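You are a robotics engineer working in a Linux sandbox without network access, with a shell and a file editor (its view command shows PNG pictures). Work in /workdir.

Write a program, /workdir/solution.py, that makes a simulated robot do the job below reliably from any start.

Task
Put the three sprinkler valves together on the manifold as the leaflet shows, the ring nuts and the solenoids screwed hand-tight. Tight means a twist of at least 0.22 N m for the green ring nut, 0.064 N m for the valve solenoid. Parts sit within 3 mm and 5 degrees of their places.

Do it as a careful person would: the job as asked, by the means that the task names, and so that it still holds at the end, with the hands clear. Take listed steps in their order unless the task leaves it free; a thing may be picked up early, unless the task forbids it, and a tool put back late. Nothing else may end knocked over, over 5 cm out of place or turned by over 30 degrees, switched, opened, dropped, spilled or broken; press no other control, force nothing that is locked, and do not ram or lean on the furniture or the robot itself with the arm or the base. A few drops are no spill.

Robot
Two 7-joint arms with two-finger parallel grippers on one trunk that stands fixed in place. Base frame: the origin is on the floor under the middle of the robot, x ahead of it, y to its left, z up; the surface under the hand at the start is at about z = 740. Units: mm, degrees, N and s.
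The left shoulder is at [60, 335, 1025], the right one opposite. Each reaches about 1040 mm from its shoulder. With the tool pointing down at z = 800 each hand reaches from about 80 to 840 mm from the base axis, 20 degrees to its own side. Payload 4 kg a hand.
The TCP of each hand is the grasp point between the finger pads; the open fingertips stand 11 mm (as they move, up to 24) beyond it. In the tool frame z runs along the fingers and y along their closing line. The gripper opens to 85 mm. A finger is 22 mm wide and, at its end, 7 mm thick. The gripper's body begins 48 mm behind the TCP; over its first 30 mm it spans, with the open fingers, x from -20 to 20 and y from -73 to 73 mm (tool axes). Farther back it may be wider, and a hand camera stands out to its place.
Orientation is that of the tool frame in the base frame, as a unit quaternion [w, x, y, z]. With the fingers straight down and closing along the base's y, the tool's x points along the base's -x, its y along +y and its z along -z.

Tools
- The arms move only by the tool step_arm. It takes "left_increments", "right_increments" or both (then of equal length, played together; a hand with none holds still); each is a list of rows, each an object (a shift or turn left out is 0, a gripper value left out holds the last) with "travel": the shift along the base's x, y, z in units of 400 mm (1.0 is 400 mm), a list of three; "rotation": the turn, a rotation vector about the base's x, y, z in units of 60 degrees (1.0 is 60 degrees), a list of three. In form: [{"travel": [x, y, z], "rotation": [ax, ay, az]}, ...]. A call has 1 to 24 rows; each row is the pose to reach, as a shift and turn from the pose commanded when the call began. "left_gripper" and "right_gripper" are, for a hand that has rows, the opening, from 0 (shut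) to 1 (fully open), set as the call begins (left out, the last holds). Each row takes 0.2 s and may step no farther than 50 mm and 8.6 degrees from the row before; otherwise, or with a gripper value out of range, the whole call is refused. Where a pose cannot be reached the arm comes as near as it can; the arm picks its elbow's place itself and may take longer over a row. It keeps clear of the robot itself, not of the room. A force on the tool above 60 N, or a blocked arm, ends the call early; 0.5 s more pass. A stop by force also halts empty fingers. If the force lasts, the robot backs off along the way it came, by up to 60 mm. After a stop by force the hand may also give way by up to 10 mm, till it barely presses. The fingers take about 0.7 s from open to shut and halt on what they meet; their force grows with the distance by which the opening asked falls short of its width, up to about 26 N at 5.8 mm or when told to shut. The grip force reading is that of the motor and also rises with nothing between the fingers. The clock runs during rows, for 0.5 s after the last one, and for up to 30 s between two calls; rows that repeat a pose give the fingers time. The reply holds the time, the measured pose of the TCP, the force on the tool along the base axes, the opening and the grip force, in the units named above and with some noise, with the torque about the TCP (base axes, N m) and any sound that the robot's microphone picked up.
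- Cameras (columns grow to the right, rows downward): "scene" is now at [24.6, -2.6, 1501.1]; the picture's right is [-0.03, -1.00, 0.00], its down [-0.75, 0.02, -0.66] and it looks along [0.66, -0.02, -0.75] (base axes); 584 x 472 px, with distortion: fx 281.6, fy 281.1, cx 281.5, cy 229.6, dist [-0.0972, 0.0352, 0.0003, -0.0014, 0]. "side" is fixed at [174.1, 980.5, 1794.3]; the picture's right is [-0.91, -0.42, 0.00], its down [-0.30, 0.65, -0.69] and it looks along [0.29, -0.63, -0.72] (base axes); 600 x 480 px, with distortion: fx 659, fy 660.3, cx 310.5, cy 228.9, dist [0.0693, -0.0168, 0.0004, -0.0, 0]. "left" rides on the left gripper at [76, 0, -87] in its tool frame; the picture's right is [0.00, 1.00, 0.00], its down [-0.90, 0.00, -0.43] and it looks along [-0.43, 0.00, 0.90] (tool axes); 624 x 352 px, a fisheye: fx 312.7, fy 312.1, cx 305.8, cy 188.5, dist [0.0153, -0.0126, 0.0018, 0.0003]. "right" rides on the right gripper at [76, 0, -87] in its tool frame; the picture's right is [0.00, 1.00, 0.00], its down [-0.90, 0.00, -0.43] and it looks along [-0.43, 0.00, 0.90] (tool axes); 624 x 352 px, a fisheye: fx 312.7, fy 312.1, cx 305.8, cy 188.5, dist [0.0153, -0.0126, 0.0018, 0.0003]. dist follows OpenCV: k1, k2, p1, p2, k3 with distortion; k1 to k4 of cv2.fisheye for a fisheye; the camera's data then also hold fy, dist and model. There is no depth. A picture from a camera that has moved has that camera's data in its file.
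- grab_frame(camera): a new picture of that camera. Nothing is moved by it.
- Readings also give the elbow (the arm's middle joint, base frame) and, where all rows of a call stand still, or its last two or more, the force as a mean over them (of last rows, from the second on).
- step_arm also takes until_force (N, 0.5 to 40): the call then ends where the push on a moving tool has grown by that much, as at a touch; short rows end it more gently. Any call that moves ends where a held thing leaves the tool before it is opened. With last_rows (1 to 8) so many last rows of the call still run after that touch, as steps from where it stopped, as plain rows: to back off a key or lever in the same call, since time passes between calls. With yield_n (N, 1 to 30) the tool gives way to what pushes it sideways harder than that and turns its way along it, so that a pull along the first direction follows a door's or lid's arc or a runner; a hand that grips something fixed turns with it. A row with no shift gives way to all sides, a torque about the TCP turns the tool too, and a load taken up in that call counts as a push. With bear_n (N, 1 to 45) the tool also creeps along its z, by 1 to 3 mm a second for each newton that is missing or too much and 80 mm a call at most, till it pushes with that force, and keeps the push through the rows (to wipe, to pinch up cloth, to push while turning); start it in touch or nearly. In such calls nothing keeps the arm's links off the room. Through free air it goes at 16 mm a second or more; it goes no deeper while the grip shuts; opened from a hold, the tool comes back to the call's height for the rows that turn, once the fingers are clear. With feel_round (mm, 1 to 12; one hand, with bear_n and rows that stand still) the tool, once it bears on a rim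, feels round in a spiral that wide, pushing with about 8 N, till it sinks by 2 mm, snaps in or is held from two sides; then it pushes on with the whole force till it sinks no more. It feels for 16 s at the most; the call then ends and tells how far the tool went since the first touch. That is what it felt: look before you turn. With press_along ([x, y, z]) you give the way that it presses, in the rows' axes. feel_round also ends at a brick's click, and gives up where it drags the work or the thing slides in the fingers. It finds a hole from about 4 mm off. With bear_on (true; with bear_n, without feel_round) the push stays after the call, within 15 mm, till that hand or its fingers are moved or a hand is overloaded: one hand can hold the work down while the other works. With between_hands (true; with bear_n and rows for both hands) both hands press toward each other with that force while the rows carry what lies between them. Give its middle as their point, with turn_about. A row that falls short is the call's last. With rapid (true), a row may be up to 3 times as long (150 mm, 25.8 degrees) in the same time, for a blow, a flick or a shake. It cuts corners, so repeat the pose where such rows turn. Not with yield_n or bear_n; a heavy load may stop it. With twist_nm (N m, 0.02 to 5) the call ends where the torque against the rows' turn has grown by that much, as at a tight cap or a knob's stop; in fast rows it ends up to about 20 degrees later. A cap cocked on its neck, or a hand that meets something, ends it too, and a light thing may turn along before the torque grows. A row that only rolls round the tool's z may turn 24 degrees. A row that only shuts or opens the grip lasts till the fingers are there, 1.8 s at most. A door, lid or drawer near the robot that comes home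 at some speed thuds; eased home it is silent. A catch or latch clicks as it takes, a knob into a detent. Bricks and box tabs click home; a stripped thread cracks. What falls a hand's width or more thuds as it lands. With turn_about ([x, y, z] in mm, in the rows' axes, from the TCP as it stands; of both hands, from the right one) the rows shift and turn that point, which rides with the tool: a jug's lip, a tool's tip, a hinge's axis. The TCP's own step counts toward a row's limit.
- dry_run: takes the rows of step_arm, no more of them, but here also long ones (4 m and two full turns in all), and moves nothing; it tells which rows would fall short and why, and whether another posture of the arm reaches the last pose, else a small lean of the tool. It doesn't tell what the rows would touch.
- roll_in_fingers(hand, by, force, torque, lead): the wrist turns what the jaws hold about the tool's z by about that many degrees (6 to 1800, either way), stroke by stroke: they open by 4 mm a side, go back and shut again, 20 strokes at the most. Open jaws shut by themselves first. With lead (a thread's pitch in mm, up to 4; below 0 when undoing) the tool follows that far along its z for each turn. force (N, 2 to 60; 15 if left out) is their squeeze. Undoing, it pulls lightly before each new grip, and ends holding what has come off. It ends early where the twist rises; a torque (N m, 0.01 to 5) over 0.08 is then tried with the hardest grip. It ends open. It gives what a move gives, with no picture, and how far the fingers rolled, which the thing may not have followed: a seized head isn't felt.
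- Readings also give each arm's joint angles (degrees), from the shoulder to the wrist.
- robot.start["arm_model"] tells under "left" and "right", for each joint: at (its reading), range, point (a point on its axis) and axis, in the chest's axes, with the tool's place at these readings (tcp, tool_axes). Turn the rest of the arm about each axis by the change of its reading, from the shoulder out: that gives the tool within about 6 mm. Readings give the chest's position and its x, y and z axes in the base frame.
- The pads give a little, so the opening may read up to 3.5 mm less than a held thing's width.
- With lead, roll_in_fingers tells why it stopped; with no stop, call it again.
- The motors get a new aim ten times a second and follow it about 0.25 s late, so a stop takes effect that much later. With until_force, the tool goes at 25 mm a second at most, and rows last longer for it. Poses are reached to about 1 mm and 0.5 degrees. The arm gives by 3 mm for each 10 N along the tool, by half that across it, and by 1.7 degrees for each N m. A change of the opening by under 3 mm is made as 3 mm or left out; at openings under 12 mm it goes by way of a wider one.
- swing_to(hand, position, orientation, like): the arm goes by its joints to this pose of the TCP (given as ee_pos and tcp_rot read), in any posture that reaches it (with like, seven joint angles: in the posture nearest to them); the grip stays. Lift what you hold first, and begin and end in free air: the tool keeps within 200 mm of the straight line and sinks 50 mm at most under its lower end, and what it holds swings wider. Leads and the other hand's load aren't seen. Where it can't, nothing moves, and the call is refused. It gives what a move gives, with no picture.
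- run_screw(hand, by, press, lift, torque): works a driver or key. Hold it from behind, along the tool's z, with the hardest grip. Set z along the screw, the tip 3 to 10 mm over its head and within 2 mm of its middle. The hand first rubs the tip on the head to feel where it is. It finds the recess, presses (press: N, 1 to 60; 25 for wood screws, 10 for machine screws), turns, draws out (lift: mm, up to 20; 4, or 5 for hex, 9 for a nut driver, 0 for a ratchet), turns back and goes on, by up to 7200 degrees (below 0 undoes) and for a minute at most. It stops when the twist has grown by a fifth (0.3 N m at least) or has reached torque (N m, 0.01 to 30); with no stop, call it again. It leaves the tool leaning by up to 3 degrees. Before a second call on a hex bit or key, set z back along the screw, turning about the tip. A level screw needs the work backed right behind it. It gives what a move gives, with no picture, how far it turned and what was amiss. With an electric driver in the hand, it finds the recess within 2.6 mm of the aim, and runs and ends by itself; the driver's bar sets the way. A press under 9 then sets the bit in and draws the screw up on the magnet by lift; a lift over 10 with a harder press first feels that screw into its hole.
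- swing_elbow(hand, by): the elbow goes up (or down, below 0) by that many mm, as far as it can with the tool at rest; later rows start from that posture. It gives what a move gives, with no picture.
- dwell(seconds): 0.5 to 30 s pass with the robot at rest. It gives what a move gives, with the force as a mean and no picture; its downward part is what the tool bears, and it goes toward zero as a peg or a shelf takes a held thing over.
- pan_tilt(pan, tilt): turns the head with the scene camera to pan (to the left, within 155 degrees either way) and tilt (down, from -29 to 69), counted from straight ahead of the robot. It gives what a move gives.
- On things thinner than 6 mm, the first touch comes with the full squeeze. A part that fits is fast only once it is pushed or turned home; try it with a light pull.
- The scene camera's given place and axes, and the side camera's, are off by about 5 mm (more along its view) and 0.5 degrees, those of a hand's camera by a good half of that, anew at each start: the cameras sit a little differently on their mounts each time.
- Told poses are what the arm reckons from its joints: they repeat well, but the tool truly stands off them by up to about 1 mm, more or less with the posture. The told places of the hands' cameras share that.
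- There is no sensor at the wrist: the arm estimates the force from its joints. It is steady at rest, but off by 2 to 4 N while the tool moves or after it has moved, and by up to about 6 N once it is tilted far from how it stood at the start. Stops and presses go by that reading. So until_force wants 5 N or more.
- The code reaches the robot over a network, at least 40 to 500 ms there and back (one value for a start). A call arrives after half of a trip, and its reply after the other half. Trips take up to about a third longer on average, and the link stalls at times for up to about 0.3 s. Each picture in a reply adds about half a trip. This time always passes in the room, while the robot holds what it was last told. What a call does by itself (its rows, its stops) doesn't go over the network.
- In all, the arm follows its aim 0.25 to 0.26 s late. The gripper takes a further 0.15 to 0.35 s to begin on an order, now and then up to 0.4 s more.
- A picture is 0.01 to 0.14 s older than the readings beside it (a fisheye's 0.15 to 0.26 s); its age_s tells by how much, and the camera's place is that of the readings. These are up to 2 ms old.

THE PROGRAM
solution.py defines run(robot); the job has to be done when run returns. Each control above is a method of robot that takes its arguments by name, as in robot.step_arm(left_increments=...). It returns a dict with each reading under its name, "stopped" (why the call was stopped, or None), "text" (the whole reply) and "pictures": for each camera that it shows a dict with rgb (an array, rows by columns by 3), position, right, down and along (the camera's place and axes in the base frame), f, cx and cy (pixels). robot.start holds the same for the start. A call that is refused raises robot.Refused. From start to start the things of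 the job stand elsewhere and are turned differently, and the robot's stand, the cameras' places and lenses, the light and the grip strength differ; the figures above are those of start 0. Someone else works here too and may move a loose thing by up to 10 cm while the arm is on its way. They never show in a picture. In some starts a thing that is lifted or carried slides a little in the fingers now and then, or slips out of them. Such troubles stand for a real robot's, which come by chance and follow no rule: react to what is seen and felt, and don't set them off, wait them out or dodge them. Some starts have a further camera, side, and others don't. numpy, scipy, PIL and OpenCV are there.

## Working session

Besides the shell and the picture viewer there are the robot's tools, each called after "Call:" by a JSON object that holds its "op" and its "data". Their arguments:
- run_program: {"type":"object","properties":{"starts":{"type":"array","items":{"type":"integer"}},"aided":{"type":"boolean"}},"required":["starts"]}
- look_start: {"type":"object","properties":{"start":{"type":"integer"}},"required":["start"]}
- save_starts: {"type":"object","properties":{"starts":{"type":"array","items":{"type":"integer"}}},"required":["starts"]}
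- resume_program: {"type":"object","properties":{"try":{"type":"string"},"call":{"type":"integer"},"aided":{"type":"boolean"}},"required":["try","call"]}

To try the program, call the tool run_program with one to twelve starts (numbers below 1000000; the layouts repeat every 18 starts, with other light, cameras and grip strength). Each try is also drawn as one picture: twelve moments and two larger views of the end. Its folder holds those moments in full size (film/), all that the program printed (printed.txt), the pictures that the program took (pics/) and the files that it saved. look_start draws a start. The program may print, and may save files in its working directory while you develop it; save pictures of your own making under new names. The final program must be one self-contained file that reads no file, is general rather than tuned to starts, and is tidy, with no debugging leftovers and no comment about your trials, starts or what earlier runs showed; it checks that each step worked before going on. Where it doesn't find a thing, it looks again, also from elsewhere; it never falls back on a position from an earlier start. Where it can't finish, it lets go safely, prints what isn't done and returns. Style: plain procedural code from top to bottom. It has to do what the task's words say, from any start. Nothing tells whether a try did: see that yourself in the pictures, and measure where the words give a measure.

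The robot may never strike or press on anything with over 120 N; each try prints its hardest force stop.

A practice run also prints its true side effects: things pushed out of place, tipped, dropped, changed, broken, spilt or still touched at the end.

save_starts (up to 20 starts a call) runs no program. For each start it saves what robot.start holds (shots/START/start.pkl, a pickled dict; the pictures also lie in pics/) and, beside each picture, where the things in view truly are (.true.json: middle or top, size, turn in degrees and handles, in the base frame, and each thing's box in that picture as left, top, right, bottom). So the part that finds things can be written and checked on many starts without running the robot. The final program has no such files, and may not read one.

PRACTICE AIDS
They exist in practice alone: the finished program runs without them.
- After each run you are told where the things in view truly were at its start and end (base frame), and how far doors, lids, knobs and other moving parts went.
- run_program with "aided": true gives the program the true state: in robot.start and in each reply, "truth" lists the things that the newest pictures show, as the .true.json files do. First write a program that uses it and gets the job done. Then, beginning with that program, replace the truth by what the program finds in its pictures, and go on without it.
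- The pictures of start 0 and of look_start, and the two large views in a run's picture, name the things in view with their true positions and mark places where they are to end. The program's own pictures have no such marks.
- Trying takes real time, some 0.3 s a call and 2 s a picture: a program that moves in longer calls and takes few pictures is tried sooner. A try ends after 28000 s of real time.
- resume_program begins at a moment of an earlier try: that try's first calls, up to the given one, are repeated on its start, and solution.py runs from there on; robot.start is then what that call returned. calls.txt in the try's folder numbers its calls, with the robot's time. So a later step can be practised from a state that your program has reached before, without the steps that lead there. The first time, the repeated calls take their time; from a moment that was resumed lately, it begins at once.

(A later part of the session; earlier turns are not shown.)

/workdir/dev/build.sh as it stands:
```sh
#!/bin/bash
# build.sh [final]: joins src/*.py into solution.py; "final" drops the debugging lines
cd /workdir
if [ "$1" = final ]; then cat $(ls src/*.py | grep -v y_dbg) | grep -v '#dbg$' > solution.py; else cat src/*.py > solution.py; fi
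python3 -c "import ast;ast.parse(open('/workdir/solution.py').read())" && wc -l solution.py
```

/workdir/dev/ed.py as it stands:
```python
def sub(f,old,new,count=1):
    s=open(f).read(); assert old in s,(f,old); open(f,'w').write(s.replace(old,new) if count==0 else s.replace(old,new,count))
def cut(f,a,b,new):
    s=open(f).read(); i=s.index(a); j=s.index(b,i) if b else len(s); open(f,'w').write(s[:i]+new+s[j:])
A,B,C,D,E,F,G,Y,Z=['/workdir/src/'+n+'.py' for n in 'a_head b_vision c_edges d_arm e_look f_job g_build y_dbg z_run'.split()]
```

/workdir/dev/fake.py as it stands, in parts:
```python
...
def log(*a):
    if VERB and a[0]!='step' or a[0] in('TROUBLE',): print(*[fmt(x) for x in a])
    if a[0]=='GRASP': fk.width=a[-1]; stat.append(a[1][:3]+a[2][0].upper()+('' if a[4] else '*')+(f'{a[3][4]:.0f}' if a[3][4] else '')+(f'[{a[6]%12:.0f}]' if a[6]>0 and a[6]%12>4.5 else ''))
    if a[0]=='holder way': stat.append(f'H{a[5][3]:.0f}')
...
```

```bash
cd /workdir; cat src/d_arm.py
```

```text
# ---------------------------------------------------------------- the hands and the room they need

def command(name, **arguments):
    world["reply"] = getattr(world["robot"], name)(**arguments)
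    return world["reply"]


def reading(hand, name):
    return np.array(world["reply"][f"{hand}_{name}"], float)


def opening(hand):
    return float(world["reply"][f"{hand}_grip_width"])


def other(hand):
    return "right" if hand == "left" else "left"


def tool(hand):
    """The measured place and frame of a hand."""
    return reading(hand, "ee_pos"), Rotation.from_quat(np.roll(reading(hand, "tcp_rot"), -1)).as_matrix()


def tool_frame(yaw, tilt):
    sin, cos = np.sin(np.radians(tilt)), np.cos(np.radians(tilt))
    return np.column_stack([-cos * heading(yaw) - sin * UP, heading(yaw + 90), sin * heading(yaw) - cos * UP])


def pose_of(hand):
    position, frame = tool(hand)
    yaw = bearing(frame[:, 1]) - 90
    return np.array([*position, yaw, np.degrees(np.arctan2(frame[:, 2] @ heading(yaw), -frame[2, 2]))])


def shifted(pose, shift):
    return pose + [*shift, 0, 0]


def facing(hand, place, roll):
    """The yaw at which the wrist has this roll over a place; its roll runs from 5 to 355."""
    return bearing(at_height(place, 0) - SHOULDER[hand]) + roll


def finger_tip(width):
    return np.interp(width, (0, 29, 45, 59, 74, 85), (24.3, 23.7, 22.0, 19.1, 15.0, 10.9))


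@lru_cache(maxsize=None)
def hand_blocks(width):
    """The hand as blocks of points in the tool frame; the first six are the fingers."""
    tip, half = finger_tip(width), width / 2
    boxes = [((-11, half, tip - 38), (11, half + 7.5, tip), 4),
             ((-14, half + 2, tip - 50), (14, half + 20, tip - 28), 7),
             ((-20, half + 4, -80), (20, 47 + 0.31 * width, tip - 45), 10),
             ((-42, 0, -140), (42, 45, -75), 15), ((60, 0, -120), (102, 17, -78), 12),
             ((-60, 0, -175), (80, 48, -135), 16), ((-50, 0, -340), (50, 50, -175), 25)]
    blocks = []
    for low, high, step in boxes:
        ticks = [np.linspace(a, b, int(np.ceil((b - a) / step)) + 1) for a, b in zip(low, high)]
        points = np.stack(np.meshgrid(*ticks), -1).reshape(-1, 3)
        blocks += [points, points * [1, -1, 1]]
    return blocks


def hand_points(width, held=None):
    """Points all over a hand and what it holds, in the tool frame."""
    load = [hull_points(held["kind"], held["at"], held["axis"])] if held else []
    return np.vstack(hand_blocks(int(round(width))) + load)


def arm_joints(hand, pose):
    """Where the shoulder, the elbow, the wrist and the TCP of an arm are, with its elbow up."""
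    line = pose[:3] - WRIST * tool_frame(*pose[3:])[:, 2] - SHOULDER[hand]
    reach, side = np.linalg.norm(line), unit(np.cross(UP, line))
    along = (UPPER_ARM ** 2 - FOREARM ** 2 + reach ** 2) / (2 * reach)
    elbow = unit(line) * along + np.cross(unit(line), side) * np.sqrt(max(UPPER_ARM ** 2 - along ** 2, 0))
    return np.array([SHOULDER[hand], SHOULDER[hand] + elbow, SHOULDER[hand] + line, pose[:3]])


def posture(hand, pose):
    """An arm with its elbow up: its reach, the twist, bend and roll of its wrist, and the elbow's height."""
    frame, (shoulder, elbow, wrist, _) = tool_frame(*pose[3:]), arm_joints(hand, pose)
    forearm, side = unit(wrist - elbow), unit(np.cross(UP, wrist - shoulder))
    hinge = unit(np.cross(forearm, frame[:, 2]))
    roll = np.degrees(np.arctan2(np.cross(frame[:, 1], hinge) @ frame[:, 2], hinge @ frame[:, 1])) % 360
    return np.linalg.norm(wrist - shoulder), angle_between(side, hinge), angle_between(forearm, frame[:, 2]), roll, elbow[2]


def resting_pose(hand):
    return np.array([*PARK[hand], facing(hand, PARK[hand], 180), 0])


@lru_cache(maxsize=None)
def rest_of_robot(hand):
    """Points along the trunk, and along the other arm at its rest."""
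    joints = np.vstack([at_height(SHOULDER[other(hand)], TABLE), arm_joints(other(hand), resting_pose(other(hand)))])
    return np.vstack([np.linspace(joints[:-1], joints[1:], 12).reshape(-1, 3), np.linspace(TABLE * UP, 1550 * UP, 20)])


def elbow_room(hand, pose):
    """How much nearer an arm in this pose could come to the rest of the robot."""
    joints = arm_joints(hand, pose)
    links = np.linspace(joints[:-1], joints[1:], 9).reshape(-1, 1, 3)
    return np.sqrt(np.sum((links - rest_of_robot(hand)) ** 2, axis=-1).min()) - 130


def pulled_in(hand, pose):
    """The pose, moved toward or away from the shoulder till the arm spans it."""
    line = pose[:3] - WRIST * tool_frame(*pose[3:])[:, 2] - SHOULDER[hand]
    limits = [np.sqrt(max(reach ** 2 - line[2] ** 2, 150 ** 2)) for reach in (REACH[0] + 1, REACH[1] - 1)]
    out = np.hypot(line[0], line[1])
    return shifted(pose, (np.clip(out, *limits) - out) * unit(at_height(line, 0)))


def can_reach(hand, pose):
    """Whether an arm reaches a pose, leaning into it from upright, with some room left in its joints."""
    if not (REACH[0] + 4 < posture(hand, pose)[0] < REACH[1] - 4 and elbow_room(hand, shifted(pose, 30 * UP)) > 0):
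        return False
    for tilt in np.linspace(pose[4], 0, 1 + int(abs(pose[4]) / 15)):
        _, twist, bend, roll, _ = posture(hand, pulled_in(hand, np.array([*pose[:4], tilt])))
        if not (twist < 120 and 12 + twist / 8 < bend < 97 and 30 < roll < 330):
            return False
    return True


# ---------------------------------------------------------------- a map of heights

def cell_of(points):
    cells = np.round((np.asarray(points)[..., :2] - MAP_CORNER) / MAP_CELL).astype(int)
    return tuple(np.moveaxis(np.clip(cells, 0, np.array(MAP_SIZE) - 1), -1, 0))


@lru_cache(maxsize=None)
def map_places():
    x, y = np.meshgrid(*[np.arange(size) * MAP_CELL for size in MAP_SIZE], indexing="ij")
    return np.dstack([x + MAP_CORNER[0], y + MAP_CORNER[1], np.full(MAP_SIZE, TABLE)])


def footprint(points):
    """The map's cells under a convex thing."""
    mask = np.zeros(MAP_SIZE, np.uint8)
    cv2.fillConvexPoly(mask, cv2.convexHull(np.column_stack(cell_of(points)[::-1]).astype(np.int32)), 1)
    return mask > 0


def grown(layer, margin):
    size = 2 * int(round(margin / MAP_CELL)) + 1
    return cv2.dilate(layer.astype(np.float32), cv2.getStructuringElement(cv2.MORPH_ELLIPSE, (size, size)))


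def shrunk(layer, margin):
    return -grown(-layer.astype(np.float32), margin)


def on_fixture(name, x, y, z):
    """A point given in the frame of the manifold or the holder."""
    return at_height(world[name]["at"] + turned(world[name]["yaw"]) @ [x, y, 0], z)


def valve_place(valve, z):
    return on_fixture("manifold", (valve - 1) * VALVE_PITCH, 0, z)


def hole_place(hole):
    """The middle of a solenoid that stands in a hole of the holder."""
    return on_fixture("holder", hole, 0, HOLDER_TOP - SHAPES["solenoid"][0][1] + length("solenoid") / 2)


def block(name, low, high, top):
    return np.array([on_fixture(name, x, y, z) for x in np.linspace(low[0], high[0], 5) for y in (low[1], high[1])
                     for z in (TABLE, top)])


def fixtures():
    """The manifold, with what is built on it, and the holder: as convex sets of points."""
    half = np.array(HOLDER_SIZE) / 2
    solids = [block("manifold", *BOARD), block("manifold", *PIPE), block("holder", -half, half, HOLDER_TOP)]
    for valve, count in enumerate(world["built"]):
        x = (valve - 1) * VALVE_PITCH
        solids.append(block("manifold", (x - 16, -55), (x + 16, 50), TABLE + 48))
        solids.append(np.array([valve_place(valve, TABLE + z) + 26 * heading(angle) for angle in range(0, 360, 20) for z in (0, 66)]))
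        solids += [hull_points(kind, valve_place(valve, SEAT[kind] + length(kind) / 2), UP) for kind in STACK[:count]]
    return solids


def room_heights():
    """The heights of what is neither a part nor a fixture: the walls, the leaflet and odds and ends."""
    seen = grown(shrunk(world["bare"], 4), 4).astype(np.uint8)
    _, label, stats, _ = cv2.connectedComponentsWithStats(seen, connectivity=4)
    seen = label == 1 + stats[1:, cv2.CC_STAT_AREA].argmax()
    rows, columns = (np.nonzero(count > 0.2 * count.max())[0] for count in (seen.sum(1), seen.sum(0)))
    top = np.zeros(MAP_SIZE, bool)
    top[rows[0]:rows[-1] + 1, columns[0]:columns[-1] + 1] = True
    unknown = grown(shrunk(top & ~seen, 8), 8).astype(np.uint8)
    heights = np.where(unknown, TABLE + 55, TABLE).astype(np.float32)
    count, label, stats, _ = cv2.connectedComponentsWithStats(unknown)
    for patch in (label == i for i in range(1, count) if stats[i, cv2.CC_STAT_AREA] * MAP_CELL ** 2 > 25000):
        front = shrunk(np.where(patch.any(0), patch.argmax(0), MAP_SIZE[0])[None], 40)
        behind = (np.arange(MAP_SIZE[0])[:, None] - front) * MAP_CELL
        heights[patch], top[patch] = TABLE + np.minimum(275, 15 + 2.2 * behind[patch]), False
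    heights[rows[-1] + int(16 / MAP_CELL):] = heights[:, :max(columns[0] - int(60 / MAP_CELL), 0)] = 2000
    return heights, top


def height_map(hand, without=None, berth=150):
    """The top of everything that a hand must keep clear of, the other hand at its rest included."""
    if "room" not in world:
        return np.full(MAP_SIZE, TABLE + 275, np.float32)
    heights = world["room"].copy()
    loose = [hull_points(part["kind"], part["at"], part["axis"]) for part in world["parts"] if part is not without]
    column = np.array([PARK[other(hand)] + berth * heading(angle) + 500 * UP for angle in range(0, 360, 30)])
    for points in fixtures() + loose + [column]:
        np.maximum(heights, points[:, 2].max(), out=heights, where=footprint(points))
    return heights


def headroom(heights, points, pose):
    """How far a hand at this pose could still sink."""
    placed = pose[:3] + points @ tool_frame(*pose[3:]).T
    return np.min(placed[:, 2] - heights[cell_of(placed)])


# ---------------------------------------------------------------- moving

def between(start, end, step):
    """Poses along a straight line, the start left out."""
    change = end - start
    count = int(max(1, np.ceil(np.linalg.norm(change[:3]) / step), np.ceil(np.linalg.norm(change[3:]) / 7.5)))
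    return [start + change * k / count for k in range(1, count + 1)]


def rows_for(hand, poses):
    """The rows that lead a hand through these poses; their turns go on past half a turn."""
    (position, frame), rows, turn = tool(hand), [], np.zeros(3)
    for pose in poses:
        short = Rotation.from_matrix(tool_frame(*pose[3:]) @ frame.T).as_rotvec(degrees=True)
        long = short - 360 * unit(short)
        turn = short if np.linalg.norm(short - turn) <= np.linalg.norm(long - turn) else long
        rows.append({"travel": ((pose[:3] - position) / 400).tolist(), "rotation": (turn / 60).tolist()})
    return rows


def still_rows(count):
    return [{"travel": [0, 0, 0], "rotation": [0, 0, 0]}] * count


def step(hand, rows, **options):
    """One call of step_arm; notes when a held part has gone."""
    reply = command("step_arm", **{f"{hand}_increments": rows}, **options)
    held = world["held"]
    log("step", hand, len(rows), options, pose_of(hand), "w", opening(hand), "F", reading(hand, "wrist_force"), reply["stopped"] or "", notes())  #dbg
    if held and held["hand"] == hand and opening(hand) < held["width"] - 4:
        world["held"], world["lost"] = None, {**held, "place": tool(hand)[0]}
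        raise RuntimeError(f"the {held['kind']} slipped out of the fingers")
    return reply


def set_grip(hand, width):
    step(hand, still_rows(4), **{f"{hand}_gripper": min(width / 85, 1.0)})


def slide(hand, goal, pace=12.0):
    """Goes straight to a pose nearby and settles there."""
    start = pose_of(hand)
    path = between(start, np.array([*goal[:3], start[3] + wrapped(goal[3] - start[3]), goal[4]]), pace)
    for first in range(0, len(path), 22):
        poses = path[first:first + 22]
        step(hand, rows_for(hand, poses + 2 * poses[-1:]))


def feel(hand, goal, beyond=0.0):
    """Sinks gently to a pose, or that far beyond it, till it touches something; gives how far above the pose it ended."""
    for _ in range(2):
        start, end = shifted(goal, (tool(hand)[0][2] - goal[2]) * UP), shifted(goal, -beyond * UP)
        path = [start] + between(start, end, max(2.0, (start[2] - end[2]) / 20))
        stopped = step(hand, rows_for(hand, path + 2 * path[-1:]), until_force=7)["stopped"]
        if not stopped or tool(hand)[0][2] - goal[2] < 6:
            break
    return tool(hand)[0][2] - goal[2]


def lift(hand, height):
    slide(hand, pulled_in(hand, shifted(pose_of(hand), height * UP)), 8)


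def raise_elbow(hand):
    if reading(hand, "elbow")[2] < posture(hand, pose_of(hand))[4] - (45 if hand == "left" else 20):
        log("elbow", hand, reading(hand, "elbow"), posture(hand, pose_of(hand))[4])  #dbg
        command("swing_elbow", hand=hand, by=300)


def sweep(hand, corners, level):
    """Poses on one level, in arcs about the shoulder from corner to corner."""
    ends, arc = [np.array([apart(pose, SHOULDER[hand]), facing(hand, pose, 0), *pose[3:]]) for pose in corners], []
    for start, end in zip(ends, ends[1:]):
        change = end - start
        span = np.hypot(change[0], np.radians(change[1]) * max(start[0], end[0]))
        count = int(max(np.ceil(span / 25), np.ceil(np.linalg.norm(change[2:]) / 7.5)))
        arc += [start + change * k / count for k in range(count)]
    return [pulled_in(hand, np.array([*at_height(SHOULDER[hand] + out * heading(way), level), yaw, tilt]))
            for out, way, yaw, tilt in arc + ends[-1:]]


def straightened(pose, pivot=0.0):
    """The pose with its lean taken out, turned about a point that far behind the TCP."""
    return np.array([*at_height(pose[:3] - pivot * tool_frame(*pose[3:])[:, 2], pose[2]), pose[3], 0])


def joints_allow(hand, path):
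    """Whether the wrist can follow a path that begins where the hand is."""
    reach, twist, bend, roll, _ = np.array([posture(hand, pose) for pose in path]).T
    actual = 180 + reading(hand, "joint angles")[6] * (-1 if hand == "left" else 1)
    roll = np.degrees(np.unwrap(np.radians(roll)))
    roll += 360 * np.round((actual - roll[0]) / 360)
    return (np.all((roll > min(15, roll[0] - 5)) & (roll < max(345, roll[0] + 5))) and np.all(twist < max(150, twist[0] + 5))
            and np.all((bend > min(8, bend[0] - 2)) & (bend < max(113, bend[0] + 2))))


def routes(hand, goal, width):
    """The ways to a pose that are clear of everything: up, across on one level, and down; the shortest first."""
    start, held = pose_of(hand), world["held"]
    heights = grown(height_map(hand, berth=90), 16)
    points = hand_points(max(width, opening(hand)), held if held and held["hand"] == hand else None)
    turn = wrapped(goal[3] - start[3])
    ends = [np.array([*goal[:3], start[3] + turn + whole, goal[4]]) for whole in (0, -360 * np.sign(turn))]
    ways = [[start, end] for end in ends] + [[start, straightened(start, pivot), straightened(end, pivot), end]
                                             for pivot in (0, WRIST / 2, WRIST) for end in ends]
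    (low, high), least = sorted((start[2], goal[2])), min(0, elbow_room(hand, start) - 45)
    for level in [*np.arange(high, 1130, 15), *np.arange(high - 40, low - 40, -40).clip(low)]:
        for corners in ways:
            across = sweep(hand, corners, level)
            if (all(headroom(heights, points, pose) > 12 and elbow_room(hand, pose) > least for pose in across[::-1])
                    and joints_allow(hand, [start] + across + corners[-1:])):
                path = between(start, across[0], 25) + across[:1]
                for pose in across[1:]:
                    path += between(path[-1], pose, 40)
                yield path + across[-1:] + between(across[-1], corners[-1], 25)


def can_follow(hand, poses):
    """Asks the robot whether an arm can go along these poses."""
    some = poses[::-1][::len(poses) // 24 + 1][::-1]
    text = world["robot"].dry_run(**{f"{hand}_increments": rows_for(hand, some)})["text"]
    if "fall short" in text: log("DRY", text[text.index("(row"):][:150], len(some), reading(hand, "joint angles"), poses[-1], posture(hand, poses[-1]))  #dbg
    return "fall short" not in text


def plan_route(hand, goal, width):
    """The best route to a pose that the arm can follow, or None."""
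    return next((path for path in islice(routes(hand, goal, width), 0, 24, 3) if can_follow(hand, path)), None)


def travel(hand, goal, width=None):
    """Takes a hand to a pose, clear of everything; it opens to 'width' as it sets off."""
    raise_elbow(hand)
    path = plan_route(hand, goal, width or 0)
    if path is None:
        raise RuntimeError(f"no clear way for the {hand} hand")
    options = {f"{hand}_gripper": min(width / 85, 1.0)} if width else {}
    while path:
        poses, path = path[:22], path[22:]
        if not can_follow(hand, poses):
            raise RuntimeError(f"the {hand} arm cannot follow its way")
        reply = step(hand, rows_for(hand, poses + ([] if path else 2 * poses[-1:])), **options)
        if np.linalg.norm(tool(hand)[0] - poses[-1][:3]) > 8:
            raise RuntimeError(f"the {hand} hand did not arrive: {reply['stopped']}")
        raise_elbow(hand)


def parked(hand):
    return apart(tool(hand)[0], PARK[hand]) < 10


def park(hand):
    if not parked(hand):
        travel(hand, resting_pose(hand), 85)


def untangle(hand):
    """Swings an arm back to how it began, if its wrist has flipped over or it has no way to its rest."""
    if reading(hand, "joint angles")[5] < 0 or not (parked(hand) or plan_route(hand, resting_pose(hand), 0)):
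        lift(hand, max(0, TABLE + 280 - tool(hand)[0][2]))
        log("UNTANGLE", hand, pose_of(hand), reading(hand, "joint angles"))  #dbg
        if tool(hand)[0][2] > TABLE + 220:
            position, orientation, joints = (list(world["robot"].start[f"{hand}_{name}"]) for name in ("ee_pos", "tcp_rot", "joint angles"))
            command("swing_to", hand=hand, position=position, orientation=orientation, like=joints)
```

```bash
cd /workdir; cat src/f_job.py
```

```text
# ---------------------------------------------------------------- planning a grip

def grasp(part, yaw, tilt, offset=0, slack=20):
    """A way to take a part: the hand's pose, the width that it will hold, and the opening that it comes with."""
    kind, frame, lean = part["kind"], tool_frame(yaw, tilt), abs(np.sin(np.radians(tilt)))
    if standing(part):
        width, level = GRIP[kind][0], GRIP[kind][1] + 5 + 7 * lean
    elif abs(frame[:, 1] @ part["axis"]) > 0.7:
        width, level = length(kind), length(kind) / 2
    else:
        width, level = WAIST[kind]
    point = part["at"] + (level - length(kind) / 2) * part["axis"]
    overlap = 5 if standing(part) else min(7.7 - 3 * lean, (point[2] - TABLE - 2 - 11 * lean) / -frame[2, 2])
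    position = point + offset * heading(yaw) - (finger_tip(width) - overlap) * frame[:, 2]
    return {"pose": np.array([*position, yaw, tilt]), "width": width, "opening": width + slack}


def margin_maps(heights):
    return [grown(heights, margin) for margin in (2, 6, 10, 16)]


def crowding(maps, points, pose):
    """0 where a hand has ample room, more as it has less, and infinite where it doesn't fit."""
    return (np.inf, 8, 3, 1, 0)[sum(headroom(heights, points, pose) > 0 for heights in maps)]


def awkwardness(hand, pose):
    """A cost for a wrist that is rolled far from its middle or from where it is, and for an arm that is under the other."""
    roll, now = posture(hand, pose)[3], posture(hand, pose_of(hand))[3]
    return (abs(roll - 180) / 150) ** 3 + abs(roll - now) / 300 + 4 * (elbow_room(hand, shifted(pose, 200 * UP)) < 35)


def grasp_options(part, useful):
    """Grips as (cost, yaw, tilt, offset): those that bring a part on, or those that only serve to shift it."""
    lean, foot = angle_between(part["axis"], UP), bearing(-part["axis"])
    if useful and standing(part):
        return [(0, yaw, 0, 0) for yaw in range(0, 360, 15)]
    if useful and part["kind"] == "solenoid":
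        return [(0, foot, 25, 0), (0.3, foot, 33, 0), (1, foot, 40, 0), (0.5, foot + 180, -45, 0), (0.5, foot + 180, -38, 0)]
    if useful:
        turns = [(0, tilt, tilt - TABLE_TILTS[0]) for tilt in (0, 15, 25, 33, 40)]
        turns += [(180, tilt, TABLE_TILTS[1] - tilt) for tilt in (-15, -30, -45, -55)]
        return [(abs(tilt) / 60 + max(0, min(lean, 95) - turn) / 8, yaw + side, tilt, 0) for side, tilt, turn in turns
                if turn > min(lean, 95) - 12 for yaw in (range(0, 360, 30) if lean > 170 else [foot])]
    if not 10 < lean < 170:
        return [(abs(tilt) / 8, yaw, tilt, 0) for tilt in (0, -12, 12, -22, 22, -32) for yaw in range(0, 360, 15)]
    offsets = (0, -9, 7, 14) if part["kind"] == "solenoid" else (0, -6, 6)
    across = [(abs(tilt) / 12 + abs(offset) / 4, foot + side, tilt, offset * np.cos(np.radians(side)))
              for side in (0, 180) for tilt in (0, -15, 15, -30, 28, -42) for offset in offsets]
    endways = [(2 + abs(tilt) / 8, foot + side, tilt, offset) for side in (90, 270) for tilt in (0, -20, 20) for offset in (0, -4, 4)]
    return across + (endways if abs(lean - 90) < 5 else [])


def grasps(hand, part, maps, useful):
    """The grips on a part that a hand can reach and has room for, each with its cost, the best first."""
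    ways = []
    for cost, yaw, tilt, offset in grasp_options(part, useful):
        pose = grasp(part, yaw, tilt, offset)["pose"]
        if can_reach(hand, pose):
            failures = [failed for side, failed in world["failed"] if side == hand and apart(failed, pose) < 40]
            cost += awkwardness(hand, pose) + sum(3 + 6 * (abs(wrapped(failed[3:] - pose[3:])).max() < 20) for failed in failures)
            for extra, slack in ((0, 20), (1, 13), (3, 7)):
                way = grasp(part, yaw, tilt, offset, slack)
                ways.append({**way, "cost": cost + extra + crowding(maps, hand_points(way["opening"]), pose)})
    return sorted((way for way in ways if np.isfinite(way["cost"])), key=lambda way: way["cost"])


def gripped(part, pose):
    """How a part lies in a hand that shuts on it in this pose."""
    frame = tool_frame(*pose[3:])
    axis = part["axis"] @ frame
    return {"kind": part["kind"], "at": (part["at"] - pose[:3]) @ frame * [1, 0, 1], "tilt": pose[4],
            "axis": unit(axis * ([0, 1, 0] if abs(axis[1]) > 0.7 else [1, 0, 1]))}


def upright_tilt(held):
    return np.degrees(np.arctan2(-held["axis"][0], -held["axis"][2]))


def holding_pose(held, middle, yaw, tilt=None):
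    """The pose that has a held part's middle at a place; with no tilt given, the part is upright there."""
    tilt = upright_tilt(held) if tilt is None else tilt
    return np.array([*(middle - tool_frame(yaw, tilt) @ held["at"]), yaw, tilt])


def holder_ways(hand, held, maps):
    """The ways to stand a solenoid in a free hole that the worker can reach, as (cost, hole, yaw), the best first."""
    ways = []
    for hole in HOLES:
        part = {"kind": "solenoid", "at": hole_place(hole), "axis": UP}
        if all(apart(known["at"], part["at"]) > 25 for known in world["parts"]) and grasps(world["worker"], part, maps, True):
            for yaw in range(0, 360, 10):
                pose = holding_pose(held, part["at"], yaw)
                if can_reach(hand, pose) and can_reach(hand, shifted(pose, 35 * UP)):
                    _, twist, bend, roll, _ = posture(hand, pose)
                    strain = twist / 90 + abs(bend - 60) / 40 + (abs(roll - 180) / 130) ** 3
                    ways.append((crowding(maps, hand_points(GRIP["solenoid"][2]), shifted(pose, -3 * UP)) + strain, hole, yaw))
    return [way for way in sorted(ways) if np.isfinite(way[0])]


def holder_costs(maps):
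    """For each hand and lean of its grip on a lying solenoid: how much harder than the easiest it is to stand it up."""
    part, costs = come_to_rest("solenoid", np.zeros(3), heading(0)), {}
    for hand in SHOULDER:
        for _, yaw, tilt, _ in grasp_options(part, True):
            ways = holder_ways(hand, gripped(part, grasp(part, yaw, tilt)["pose"]), maps[hand])
            costs[hand, tilt] = ways[0][0] if ways else np.inf
    return {key: cost - min(*costs.values(), 20) for key, cost in costs.items()}


def useful_grasps(hand, part, maps, onward):
    """The grips that bring a part to its valve, a lying solenoid into the holder, or a fallen part upright; the best first."""
    ways = grasps(hand, part, maps, True) if hand == world["worker"] or not standing(part) else []
    if part["kind"] == "solenoid" and not standing(part):
        ways = [{**way, "cost": way["cost"] + onward[hand, way["pose"][4]]} for way in ways]
    return sorted((way for way in ways if np.isfinite(way["cost"])), key=lambda way: way["cost"])


def plans(part, hands):
    """The ways for these hands to take a part, each marked with whether it brings the part on, the best first."""
    ways, maps = [], {hand: margin_maps(height_map(hand, part)) for hand in SHOULDER}
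    onward = holder_costs(maps) if part["kind"] == "solenoid" and not standing(part) else None
    for hand in hands:
        doubt = 20 * max(0.0, 0.45 - part["likeness"]) + 14 * (part["free"] < 0.85)
        extra = doubt + 20 * (not standing(part)) + (hand != world["worker"])
        for useful, found in ((True, useful_grasps(hand, part, maps[hand], onward)), (False, grasps(hand, part, maps[hand], False))):
            ways += [{**way, "cost": way["cost"] + extra + 12 * (not useful), "hand": hand, "part": part, "useful": useful}
                     for way in found[:1]]
    return sorted(ways, key=lambda way: way["cost"])


def choose(kind):
    """The easiest way to take a part of this kind, or None."""
    ways = [way for part in world["parts"] if part["kind"] == kind for way in plans(part, SHOULDER)]
    return min(ways, key=lambda way: way["cost"], default=None)


# ---------------------------------------------------------------- taking and setting down

def forget(part):
    world["parts"] = [known for known in world["parts"] if known is not part]


def find_again(view, known):
    """A part, freshly measured in a close picture; None if it has gone from its place."""
    near = [found for found in note_parts(view) if found["kind"] == known["kind"] and apart(found["at"], known["at"]) < 26]
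    if not near:
        return None
    part, guesses = near[0], near[:1]
    if part["kind"] in world["upset"] and not in_holder(part):
        guesses = [match_resting(view, part["kind"], project(view, part["at"]), lean) for lean in rests(part["kind"])]
    if part["kind"] == "nut":
        rims = [{**guess, "axis": end * guess["axis"]} for guess in guesses for end in (1, -1) if abs(guess["axis"][2]) < 0.1]
        guesses = [guess for guess in guesses if abs(guess["axis"][2]) > 0.1]
        guesses += [rim for rim in rims if "placed" not in known or rim["axis"] @ known["axis"] > -0.5]
    best = max((measure_loose(view, guess) for guess in guesses), key=lambda guess: guess["fit"])
    if best["fit"] <= 0:
        return None
    part.update(best)
    log("measured", part["kind"], part["at"], "lean", angle_between(part["axis"], UP), bearing(part["axis"]), "like", part["likeness"], truth_near(part["kind"], part["at"]))  #dbg
    return part


def take(way):
    """Looks closely at a part and takes it; gives the way in which it did."""
    hand, kind, failed = way["hand"], way["part"]["kind"], world["failed"]
    world["failed"] = failed + [(hand, way["pose"])]
    travel(hand, overlook(hand, way["part"]["at"], 85, posture(hand, straightened(way["pose"]))[3]), way["opening"])
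    part = find_again(look(hand), way["part"])
    if part is None:
        forget(way["part"])
        look_around(hand, way["part"]["at"])
        raise RuntimeError(f"the {kind} is not where it was seen")
    world["failed"] = failed
    ways = plans(part, [hand])
    if not ways:
        raise RuntimeError(f"no room for the fingers at the {kind}")
    way = ways[0]
    log("GRASP", kind, hand, way["pose"], way["useful"], "cost", way["cost"], "opening", way["opening"])  #dbg
    world["failed"] = failed + [(hand, way["pose"])]
    travel(hand, pulled_in(hand, shifted(way["pose"], 42 * UP)), way["opening"])
    if feel(hand, way["pose"]) > 2.5:
        lift(hand, 30)
        raise RuntimeError(f"the fingers met something on their way to the {kind}")
    set_grip(hand, 0)
    if abs(opening(hand) - way["width"]) > 2.5:
        set_grip(hand, way["opening"])
        lift(hand, 30)
        raise RuntimeError(f"the fingers missed the {kind}")
    forget(part)
    world["failed"] = failed
    held = gripped(part, pose_of(hand))
    world["held"] = {**held, "taken at": held["at"], "hand": hand, "width": opening(hand), "from holder": in_holder(part)}
    lift(hand, 30)
    return way


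def let_go(width):
    """Opens the hand that holds a part, and lifts it clear."""
    hand, world["held"] = world["held"]["hand"], None
    set_grip(hand, width)
    lift(hand, 30)


def placed(kind, middle, axis):
    """A part as the robot itself has left it."""
    return {"kind": kind, "at": middle, "axis": axis, "likeness": 1.0, "shown": 1.0, "free": 1.0, "range": 400.0, "placed": True}


def come_to_rest(kind, spot, axis):
    """A part as it settles on the table after it was let go at this lean."""
    axis = leaning(min(RESTS[kind], key=lambda lean: abs(lean - angle_between(axis, UP))), bearing(axis))
    return placed(kind, at_height(spot, TABLE + resting_height(kind, axis)), axis)


def free_spots(hand, kind):
    """Places on the table with room for a part, the roomy and near ones first."""
    clear = (world["top"] & (height_map(hand) <= TABLE)).astype(np.uint8)
    room, spots = cv2.distanceTransform(clear, cv2.DIST_L2, 5)[::12, ::12] * MAP_CELL, map_places()[::12, ::12]
    cost = np.linalg.norm(spots - tool(hand)[0], axis=-1) - 5 * np.minimum(room, 90)
    free = room > radius(kind) + 22
    return spots[free][np.argsort(cost[free])]


def set_down(righting=False):
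    """Sets the held part on a free spot from which it can be brought on: as it lay, or as upright as the hand can turn it."""
    held = world["held"]
    hand, kind = held["hand"], held["kind"]
    tilt = np.clip(upright_tilt(held), *TABLE_TILTS) if righting else held["tilt"]
    height = TABLE + 0.5 - np.min((hand_points(held["width"], held) - held["at"]) @ tool_frame(0, tilt)[2])
    maps, points = {side: margin_maps(height_map(side)) for side in SHOULDER}, hand_points(held["width"] + 16)
    onward = holder_costs(maps) if kind == "solenoid" else None
    for spot in free_spots(hand, kind):
        poses = [holding_pose(held, at_height(spot, height), yaw, tilt) for yaw in range(0, 360, 30)]
        poses = [pose for pose in poses if can_reach(hand, pose) and elbow_room(hand, shifted(pose, 100 * UP)) > 30
                 and crowding(maps[hand], points, pose) == 0]
        for pose in sorted(poses, key=lambda pose: awkwardness(hand, pose)):
            part = come_to_rest(kind, spot, tool_frame(*pose[3:]) @ held["axis"])
            if not any(way["cost"] < 2.2 for side in SHOULDER for way in useful_grasps(side, part, maps[side], onward)):
                if standing(part):
                    break
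            elif plan_route(hand, pulled_in(hand, shifted(pose, 20 * UP)), 0):
                log("SET DOWN", kind, pose, "lean", angle_between(tool_frame(*pose[3:]) @ held["axis"], UP), posture(hand, pose))  #dbg
                travel(hand, pulled_in(hand, shifted(pose, 20 * UP)))
                feel(hand, pose, 7)
                world["parts"].append(part)
                let_go(held["width"] + 16)
                return
    raise RuntimeError(f"no free spot for the {kind}")


def lower_into(middle, yaw, entry, play):
    """Lowers the held part upright to a place from 'entry' above it; tells whether it came to rest within 'play' over it."""
    hand, pose = world["held"]["hand"], holding_pose(world["held"], middle, yaw)
    slide(hand, shifted(pose, (entry + 13) * UP))
    slide(hand, shifted(pose, (entry + 4) * UP), 3)
    short = feel(hand, pose, 9)
    log("lowered", middle, "short", short, "lateral", (tool(hand)[0] - pose[:3])[:2])  #dbg
    if not -7.5 < short < play:
        slide(hand, shifted(pose, (entry + 13) * UP), 6)
    return -7.5 < short < play


def nudges():
    """Where to aim beside a measured hole, go by go."""
    return [np.zeros(3)] * 2 + [1.1 * heading(angle) for angle in (0, 180, 90, 270)]


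def stand_in_holder():
    """Stands the held solenoid in the holder, so that it can be taken from above."""
    held = world["held"]
    hand = held["hand"]
    for _, hole, yaw in holder_ways(hand, held, margin_maps(height_map(hand)))[:12]:
        if plan_route(hand, holding_pose(held, hole_place(hole) + 35 * UP, yaw), 0):
            break
    else:
        raise RuntimeError("no way to stand the solenoid in the holder")
    log("holder way", hand, hole, yaw, held["tilt"], posture(hand, holding_pose(held, hole_place(hole), yaw)))  #dbg
    for go, nudge in enumerate(nudges()):
        travel(hand, holding_pose(held, hole_place(hole) + 35 * UP, yaw))
        view = look(hand)
        measure_held(view, go % 2)
        measure_holder([view])
        if lower_into(hole_place(hole) + 1.5 * nudge, yaw, SHAPES["solenoid"][0][1], 5.5):
            world["parts"].append(placed("solenoid", hole_place(hole), UP))
            let_go(GRIP["solenoid"][2])
            return
    world["mount"].pop(hand, None)
    raise RuntimeError("the solenoid does not go into the holder")


def make_ready(hand):
    """Gets the other hand out of the way, and this one's camera measured."""
    park(other(hand))
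    if hand not in world["mount"]:
        calibrate(hand)


def fetch(kind):
    """Gets a part of this kind upright into the worker's hand."""
    for _ in range(8):
        way = choose(kind)
        if way is None:
            world["upset"].add(kind)
            survey()
            way = choose(kind)
        if way is None:
            raise RuntimeError(f"no {kind} within reach")
        log("CHOICE", kind, way["part"]["at"], way["hand"], way["pose"], way["useful"], way["cost"])  #dbg
        make_ready(way["hand"])
        way = take(way)
        if way["useful"] and standing(way["part"]):
            return
        if way["useful"] and kind == "solenoid":
            stand_in_holder()
        else:
            set_down(way["useful"])
    raise RuntimeError(f"the {kind} could not be brought to hand")
```

```bash
cd /workdir; cat src/g_build.py src/y_dbg.py src/z_run.py
```

```text
# ---------------------------------------------------------------- building

def put_on(valve):
    """Sets the held part on its valve, by sight and then by touch."""
    held = world["held"]
    hand, kind = held["hand"], held["kind"]
    height = SEAT[kind] + length(kind) / 2 + (THREAD[kind]["depth"] if kind in THREAD else 0)
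    top = max(SEAT[below] + length(below) for below in ("valve",) + STACK[:world["built"][valve]])
    entry = top - height + length(kind) / 2
    for go, nudge in enumerate(nudges()):
        maps, points, ways = margin_maps(height_map(hand)), hand_points(opening(hand), held), []
        for yaw in range(0, 360, 15):
            pose = holding_pose(held, valve_place(valve, height + entry + 22) + 40 * heading(yaw), yaw)
            if can_reach(hand, pose) and can_reach(hand, holding_pose(held, valve_place(valve, height), yaw)):
                ways.append((crowding(maps, points, pose) + awkwardness(hand, pose), yaw, pose))
        if not ways or not np.isfinite(min(ways)[0]):
            raise RuntimeError("no way to the valve")
        _, yaw, pose = min(ways)
        travel(hand, pose)
        view = look(hand)
        measure_held(view, go % 2)
        middle = measure_on_valve(view, valve, guide(valve), 10)
        if middle is None or apart(middle, valve_place(valve, 0)) > 6:
            locate_manifold(hand)
            continue
        world["manifold"]["at"] = world["manifold"]["at"] + middle - valve_place(valve, middle[2])
        if lower_into(at_height(middle, height) + nudge, yaw, entry, 2.2):
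            return
    raise RuntimeError(f"the {kind} does not go into its place")


def check_seat(hand, valve, kind):
    """Looks, from up to three sides, whether a part sits on a valve, and notes it if so."""
    for roll in (np.clip(posture(hand, pose_of(hand))[3], 90, 290), 130, 240):
        travel(hand, overlook(hand, valve_place(valve, SEAT[kind] + length(kind)), 70, roll))
        view = look(hand)
        middle = measure_on_valve(view, valve, kind, 4)
        log("presence", kind, presence(view, valve_place(valve, 0) if middle is None else middle, kind))  #dbg
        if middle is not None and apart(middle, valve_place(valve, 0)) < 4 and presence(view, middle, kind) > 0.43:
            world["built"][valve] = STACK.index(kind) + 1
            return True
    return False


def run_down(hand, kind):
    """Turns a threaded part most of the way down its thread, and lets go of it."""
    thread = THREAD[kind]
    world["held"] = None
    reply = command("roll_in_fingers", hand=hand, by=360 * thread["depth"] / thread["pitch"] - 120, force=15,
                    torque=0.15, lead=thread["pitch"])
    log("rolled", pose_of(hand), reading(hand, "joint angles"), reply["stopped"], notes())  #dbg
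    lift(hand, 30)


def twist(hand, kind, pace):
    """Turns what the hand grips clockwise, bearing down so that the manifold stays put; tells whether it met a stop."""
    rows = [{"travel": [0, 0, 0], "rotation": [0, 0, -k * pace / 60]} for k in range(1, 25)]
    before = pose_of(hand)[3]  #dbg
    stopped = step(hand, rows, bear_n=12, twist_nm=THREAD[kind]["twist"])["stopped"] or ""
    log("twist", kind, wrapped(before - pose_of(hand)[3]), "z", pose_of(hand)[2], reading(hand, "ft_torque"), stopped[:60])  #dbg
    return "torque" in stopped


def tighten(hand, kind, valve):
    """Turns a threaded part home, till it has resisted two twists in a row."""
    part = {"kind": kind, "at": valve_place(valve, SEAT[kind] + length(kind) / 2), "axis": UP}
    pose, stops = grasp(part, facing(hand, part["at"], 310), 0)["pose"], 0
    for _ in range(5):
        travel(hand, shifted(pose, 25 * UP), GRIP[kind][2])
        if feel(hand, pose) > 2.5:
            raise RuntimeError(f"the fingers met something on their way round the {kind}")
        set_grip(hand, 0)
        if abs(opening(hand) - GRIP[kind][0]) > 2.5:
            raise RuntimeError(f"the fingers missed the {kind} on its valve")
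        step(hand, still_rows(4), bear_n=12)
        while stops < 2 and posture(hand, pose_of(hand))[3] > 70:
            stops = stops + 1 if twist(hand, kind, 0.6 if stops else 1.8) else 0
        step(hand, [{"travel": [0, 0, (0 if stops else 3.5) / 400], "rotation": [0, 0, 0]}] * 2)
        set_grip(hand, GRIP[kind][2])
        lift(hand, 30)
        if stops == 2:
            world["tight"].append((kind, valve))
            return
    raise RuntimeError(f"the {kind} does not come tight")


def build(kind, valve):
    """One step of the leaflet for one valve; after a mishap it goes on from where that left things."""
    hand = world["worker"] = "left" if apart(valve_place(valve, 0), SHOULDER["left"]) < 695 else "right"
    if hand not in world["mount"]:
        make_ready(hand)
        locate_manifold(hand)
    if world["built"][valve] == STACK.index(kind):
        fetch(kind)
        put_on(valve)
        if kind in THREAD:
            run_down(hand, kind)
        else:
            let_go(GRIP[kind][2])
        if not check_seat(hand, valve, kind):
            raise RuntimeError(f"the {kind} does not sit on its valve")
    if kind in THREAD:
        make_ready(hand)
        if (kind, valve) not in world["tight"]:
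            tighten(hand, kind, valve)
        locate_manifold(hand)


def free_hands():
    """Opens and lifts a hand that is still down among the things, and sets down what is held."""
    held = world["held"]
    for hand in SHOULDER:
        if tool(hand)[0][2] < TABLE + 130:
            if opening(hand) > 8 and not (held and held["hand"] == hand):
                set_grip(hand, opening(hand) + 14)
            lift(hand, 40)
        untangle(hand)
    if held and held["from holder"]:
        held["from holder"] = False
        stand_in_holder()
    elif held:
        set_down()


def recover(kind=None, valve=None):
    """After a mishap: frees the hands, and looks where a part has gone that fell."""
    world["upset"] |= {kind} - {None}
    free_hands()
    lost, world["lost"] = world["lost"], None
    if lost and kind:
        look_around(lost["hand"], lost["place"])
        if apart(lost["place"], valve_place(valve, 0)) < 60:
            check_seat(lost["hand"], valve, kind)


import pickle, os  #dbg
np.set_printoptions(precision=1, suppress=True, linewidth=220)  #dbg
def fmt(a):  #dbg
    if isinstance(a, (float, np.floating)): return f"{a:.2f}"  #dbg
    if isinstance(a, dict): return "{" + ", ".join(f"{k}: {fmt(v)}" for k, v in a.items()) + "}"  #dbg
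    if isinstance(a, (tuple, list)): return "(" + ", ".join(fmt(v) for v in a) + ")"  #dbg
    if isinstance(a, np.ndarray) and a.ndim == 1 and len(a) and abs(a).max() < 12: return np.array2string(a, precision=2)  #dbg
    return str(a)  #dbg
def log(*a):  #dbg
    with open("log.txt", "a") as f: print(f"{world['reply']['clock']:.0f}", *[fmt(x) for x in a], file=f)  #dbg
def notes():  #dbg
    r = world["reply"]  #dbg
    return " | ".join(l for l in r["text"].split("\n") if l and not l.startswith(("left_", "right_", "chest", "head", "clock", "left joints allow", "right joints allow", "stopped")))[:300]  #dbg
def log_parts():  #dbg
    for p in sorted(world["parts"], key=lambda p: p["kind"]): log("  part", p["kind"], p["at"], round(bearing(p["axis"])), round(p["axis"][2], 2), "like", p["likeness"], "range", round(p["range"]))  #dbg
def keep_view(hand, view):  #dbg
    world["nview"] = n = world.get("nview", 0) + 1  #dbg
    d = {k: view[k] for k in ("position", "axes", "dist", "focal", "centre")}  #dbg
    d.update(png=cv2.imencode(".png", view["rgb"][..., ::-1])[1], hand=hand, tool=tool(hand), width=float(reading(hand, "grip_width")), table=world["table colour"][hand], mount=world["mount"].get(hand))  #dbg
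    d["truth"] = world.get("truth"); d["clock"] = world["reply"]["clock"]  #dbg
    d["world"] = {k: world.get(k) for k in ("manifold", "holder", "parts", "held", "built")}  #dbg
    pickle.dump(d, open(f"view{n:03d}.pkl", "wb")); log("VIEW", n, hand)  #dbg
def keep_world(name):  #dbg
    pickle.dump({k: v for k, v in world.items() if k != "robot"}, open(name + ".pkl", "wb"))  #dbg
def truth_near(kind, at):  #dbg
    T = [t for t in world.get("truth") or [] if t["name"].endswith(kind)]  #dbg
    if not T: return ""  #dbg
    t = min(T, key=lambda t: np.linalg.norm(t["centre"] - at))  #dbg
    return f"TRUTH d={fmt(np.array(t['centre']) - at)} tilt {t['tilt']}"  #dbg
def truth_held():  #dbg
    h = world["held"]; p, f = tool(h["hand"])  #dbg
    T = [t for t in world.get("truth") or [] if t["name"].endswith(h["kind"])]  #dbg
    if not T: return ""  #dbg
    t = min(T, key=lambda t: np.linalg.norm(t["centre"] - p))  #dbg
    return f"TRUTH in tool d={fmt((np.array(t['centre']) - p) @ f - h['at'])} tilt {t['tilt']}"  #dbg


def persist(task, *arguments):
    """Does one step, looking again and having another go after each mishap; tells whether it got done."""
    for go in range(14):
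        try:
            log("=====", task.__name__, *arguments)  #dbg
            if go:
                recover(*arguments)
            task(*arguments)
            return True
        except (RuntimeError, world["robot"].Refused) as trouble:
            if go < 2 or go == 13:  #dbg
                print(f"Mishap: {trouble}")  #dbg
            log("TROUBLE", trouble)  #dbg
            keep_world(f"world_{world.get('nview')}")  #dbg
            if "within reach" in str(trouble) and world["surveys"] > 3: return False  #dbg
    return False


def withdraw():
    """Takes both hands, empty, away from the work."""
    free_hands()
    for hand in SHOULDER:
        park(hand)


def run(robot):
    world.clear()
    world.update({"robot": robot, "reply": robot.start, "mount": {}, "table colour": {}, "parts": [], "held": None, "lost": None,
                  "built": [0, 0, 0], "tight": [], "bare": np.zeros(MAP_SIZE, bool), "surveys": 0, "failed": [], "upset": set()})
    steps = [(kind, 0) for kind in STACK] + [(kind, valve) for kind in STACK for valve in (1, 2)]
    if persist(survey):
        keep_world("world_0")  #dbg
        while steps and persist(build, *steps[0]):
            steps.pop(0)
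    if not persist(withdraw):
        print("Not done: taking the hands away")
    if steps:
        print("Not done:", ", ".join(f"{VALVE_NAMES[valve]} {kind}" for kind, valve in steps))
    else:
        print("All three valves are built, and their ring nuts and solenoids are tight.")
```

```bash
cd /workdir; python3 - <<'E'
exec(open('/workdir/dev/ed.py').read())
sub(Z,'''            if go < 2 or go == 13:  #dbg
                print(f"Mishap: {trouble}")  #dbg
            log("TROUBLE", trouble)  #dbg
''','''            reason = str(trouble)
            log("TROUBLE", trouble)  #dbg
''')
sub(Z,'''world["surveys"] > 3: return False  #dbg
    return False
''','''world["surveys"] > 3: break  #dbg
    print(f"Giving up: {reason}")
    return False
''')
E
bash dev/build.sh final; python3 -m py_compile solution.py; grep -n "log(\|keep_\|truth" solution.py; bash dev/build.sh; cat dev/fakeall.sh; sed -n 1,60p dev/fake.py
```

```text
1601 solution.py
229:    r, g, b = np.moveaxis(np.log(view["smooth"] * np.float32([150, 84, 78] / table) + 5), -1, 0)
234:    lighting = (cv2.blur(g * bare, (41, 41)) + 0.02 * np.log(89)) / (cv2.blur(bare, (41, 41)) + 0.02)
476:    ahead, behind = (np.log(sample(view["smooth"], moved + side * normals) + 20) for side in (1, -1))
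1667 solution.py
cd /workdir; export OMP_NUM_THREADS=1
(timeout 570 python3 dev/fake.py "${1:-range(0,9)}" > /tmp/f1.txt 2>&1 &  timeout 570 python3 dev/fake.py "${2:-range(9,18)}" > /tmp/f2.txt 2>&1; wait); cat /tmp/f1.txt /tmp/f2.txt | grep -v '^trouble\|^built .5, 5, 5' | uniq | cut -c1-260 | head -70
# kinematic stand-in for the robot: checks the planning on all layouts
exec(open('/workdir/dev/off.py').read())
import lay, traceback
VERB=len(sys.argv)>2
H=pickle.load(open('/workdir/dev/holders.pkl','rb'))
class Fake:
    class Refused(Exception): pass
    def __init__(s,start):
        s.r={k:v for k,v in start.items() if k!='pictures'}; s.start=s.r; s.roll={}; s.rows=0
        world['reply']=s.r
        for h in SHOULDER: s.roll[h]=posture(h,pose_of(h))[3]; s.upd(h)
    def upd(s,h):
        p=posture(h,pose_of(h)); s.roll[h]+=wrapped(p[3]-s.roll[h])
        s.r[h+'_joint angles']=[0]*6+[(s.roll[h]-180)*(-1 if h=='left' else 1)]; s.r[h+'_elbow']=[0,0,p[4]]
        if not (3<s.roll[h]<357 and p[0]>250 and p[0]<725 and p[2]<120): s.bad=(h,np.round(pose_of(h)),np.round(p),round(s.roll[h]))
    def dry_run(s,**k): return {'text':'ok'}
    def swing_elbow(s,**k): return s.r
    def step_arm(s,**k):
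        h='left' if 'left_increments' in k else 'right'; p,f=tool(h); s.bad=None; rows=k[h+'_increments']; assert 0<len(rows)<=24
        lt,lr=np.zeros(3),Rotation.identity()
        for row in rows:
            t=400*np.array(row['travel']); R=Rotation.from_rotvec(60*np.array(row['rotation']),degrees=True)
            assert np.linalg.norm(t-lt)<=50 and np.degrees((R*lr.inv()).magnitude())<=8.6,('row too long',np.linalg.norm(t-lt),np.degrees((R*lr.inv()).magnitude()))
            lt,lr=t,R
            s.r[h+'_ee_pos']=p+t; s.r[h+'_tcp_rot']=np.roll(Rotation.from_matrix(R.as_matrix()@f).as_quat(),1); s.upd(h)
        if s.bad: print('   LIMIT',s.bad)
        s.r['clock']+=0.2*len(rows)+0.7; s.r['stopped']=None; s.r['text']=''
        if h+'_gripper' in k: s.r[h+'_grip_width']=max(85*k[h+'_gripper'],s.w if k[h+'_gripper']==0 else 0)
        if 'until_force' in k and world['held']: s.r[h+'_ee_pos']=s.r[h+'_ee_pos']+8*UP
        if 'twist_nm' in k: s.r['stopped']='torque'
        return s.r
    def roll_in_fingers(s,hand,**k):
        p=pose_of(hand); s.r[hand+'_tcp_rot']=np.roll(Rotation.from_matrix(tool_frame(facing(hand,p,30),0)).as_quat(),1); s.roll[hand]=30; s.upd(hand); s.r[hand+'_grip_width']+=8; s.r['clock']+=50; return s.r
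def log(*a):
    if VERB and a[0]!='step' or a[0] in('TROUBLE',): print(*[fmt(x) for x in a])
    if a[0]=='GRASP': fk.width=a[-1]; stat.append(a[1][:3]+a[2][0].upper()+('' if a[4] else '*')+(f'{a[3][4]:.0f}' if a[3][4] else '')+(f'[{a[6]%12:.0f}]' if a[6]>0 and a[6]%12>4.5 else ''))
    if a[0]=='holder way': stat.append(f'H{a[5][3]:.0f}')
def keep_world(n): pass
def look(h): return {}
def note_parts(v): return []
def measure_held(v,d): pass
def presence(*a): return 1.0
def measure_holder(v,e=None): return np.zeros(6)
def find_fixture(views,name,*a): return dict(world[name],fit=1)
def find_again(v,part): return part
def measure_on_valve(v,valve,kind,w): return valve_place(valve,SEAT[kind]+length(kind)/2)
def note_table(views,covered):
    if 'room' in world: return
    x0=min(world['holder']['at'][0]-50,min(p['at'][0] for p in world['parts'])-25); P=map_places(); m=world['manifold']['at']
    world['top']=(P[...,0]>x0)&(P[...,0]<x0+720)&(P[...,1]>-450)&(P[...,1]<950); room=np.full(MAP_SIZE,TABLE,np.float32)
    lx=max(max([p['at'][0] for p in world['parts'] if abs(p['at'][1]-m[1])<220],default=0)+55,m[0]+190)
    L=(P[...,0]>lx)&(abs(P[...,1]-m[1])<190); room[L]=(TABLE+np.minimum(275,15+2.2*(P[...,0]-lx)))[L]
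    room[(P[...,0]>x0+736)|(P[...,1]<-510)]=2000; world['room']=room
_plans=plans
def plans(p,h):
    w=_plans(p,h)
    if len(h)==1 and w: fk.w=w[0]['width']
    return w
_survey=survey
def survey():
```

```bash
cd /workdir; bash dev/fakeall.sh "range(10,12)" "range(15,17)"; bash dev/build.sh
```

```text
All three valves are built, and their ring nuts and solenoids are tight.
10 sim 1460 cpu 107 diaL sprL bonL nutL solL*[8] solL-45[9] H159 solL diaL diaL sprL sprL bonL bonR* bonL nutL nutR*12 nutL solL*[8] solL-38[9] H164 solL solR*[9] solR-45[10] H216 solL
All three valves are built, and their ring nuts and solenoids are tight.
11 sim 1547 cpu 85 diaL sprL bonL nutL solL33[10] H328 solL diaL diaL*-22 diaL sprL sprL*-12 sprL bonR* bonL bonR*-12 bonL nutR* nutL nutR* nutL solL25 H327 solL solR*-15[10] solL-38[9] H158 solL
All three valves are built, and their ring nuts and solenoids are tight.
15 sim 1544 cpu 109 diaL sprL bonL nutL solL*[8] solL-38[10] H166 solL diaL diaL*12 diaL sprL*12 sprL sprL*12 sprL bonR* bonL bonR* bonL nutL nutL solL*[11] solL-45[10] H168 solL solR*20 solL-38[10] H173 solL
All three valves are built, and their ring nuts and solenoids are tight.
16 sim 1344 cpu 76 diaL sprL bonL nutL solR33 H322 solL diaL diaL sprL sprL*12 sprL bonL bonL nutL nutL solR40[12] H313 solL solL*[8] solL-38[10] H169 solL
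1667 solution.py
```

```bash
cd /workdir; bash dev/build.sh; tail -22 solution.py | head -8; ls runs | tail -5
```

```text
1667 solution.py
def withdraw():
    """Takes both hands, empty, away from the work."""
    free_hands()
    for hand in SHOULDER:
        park(hand)


def run(robot):
026_start132
026_start135
026_start137
026_start140
026_start143
```

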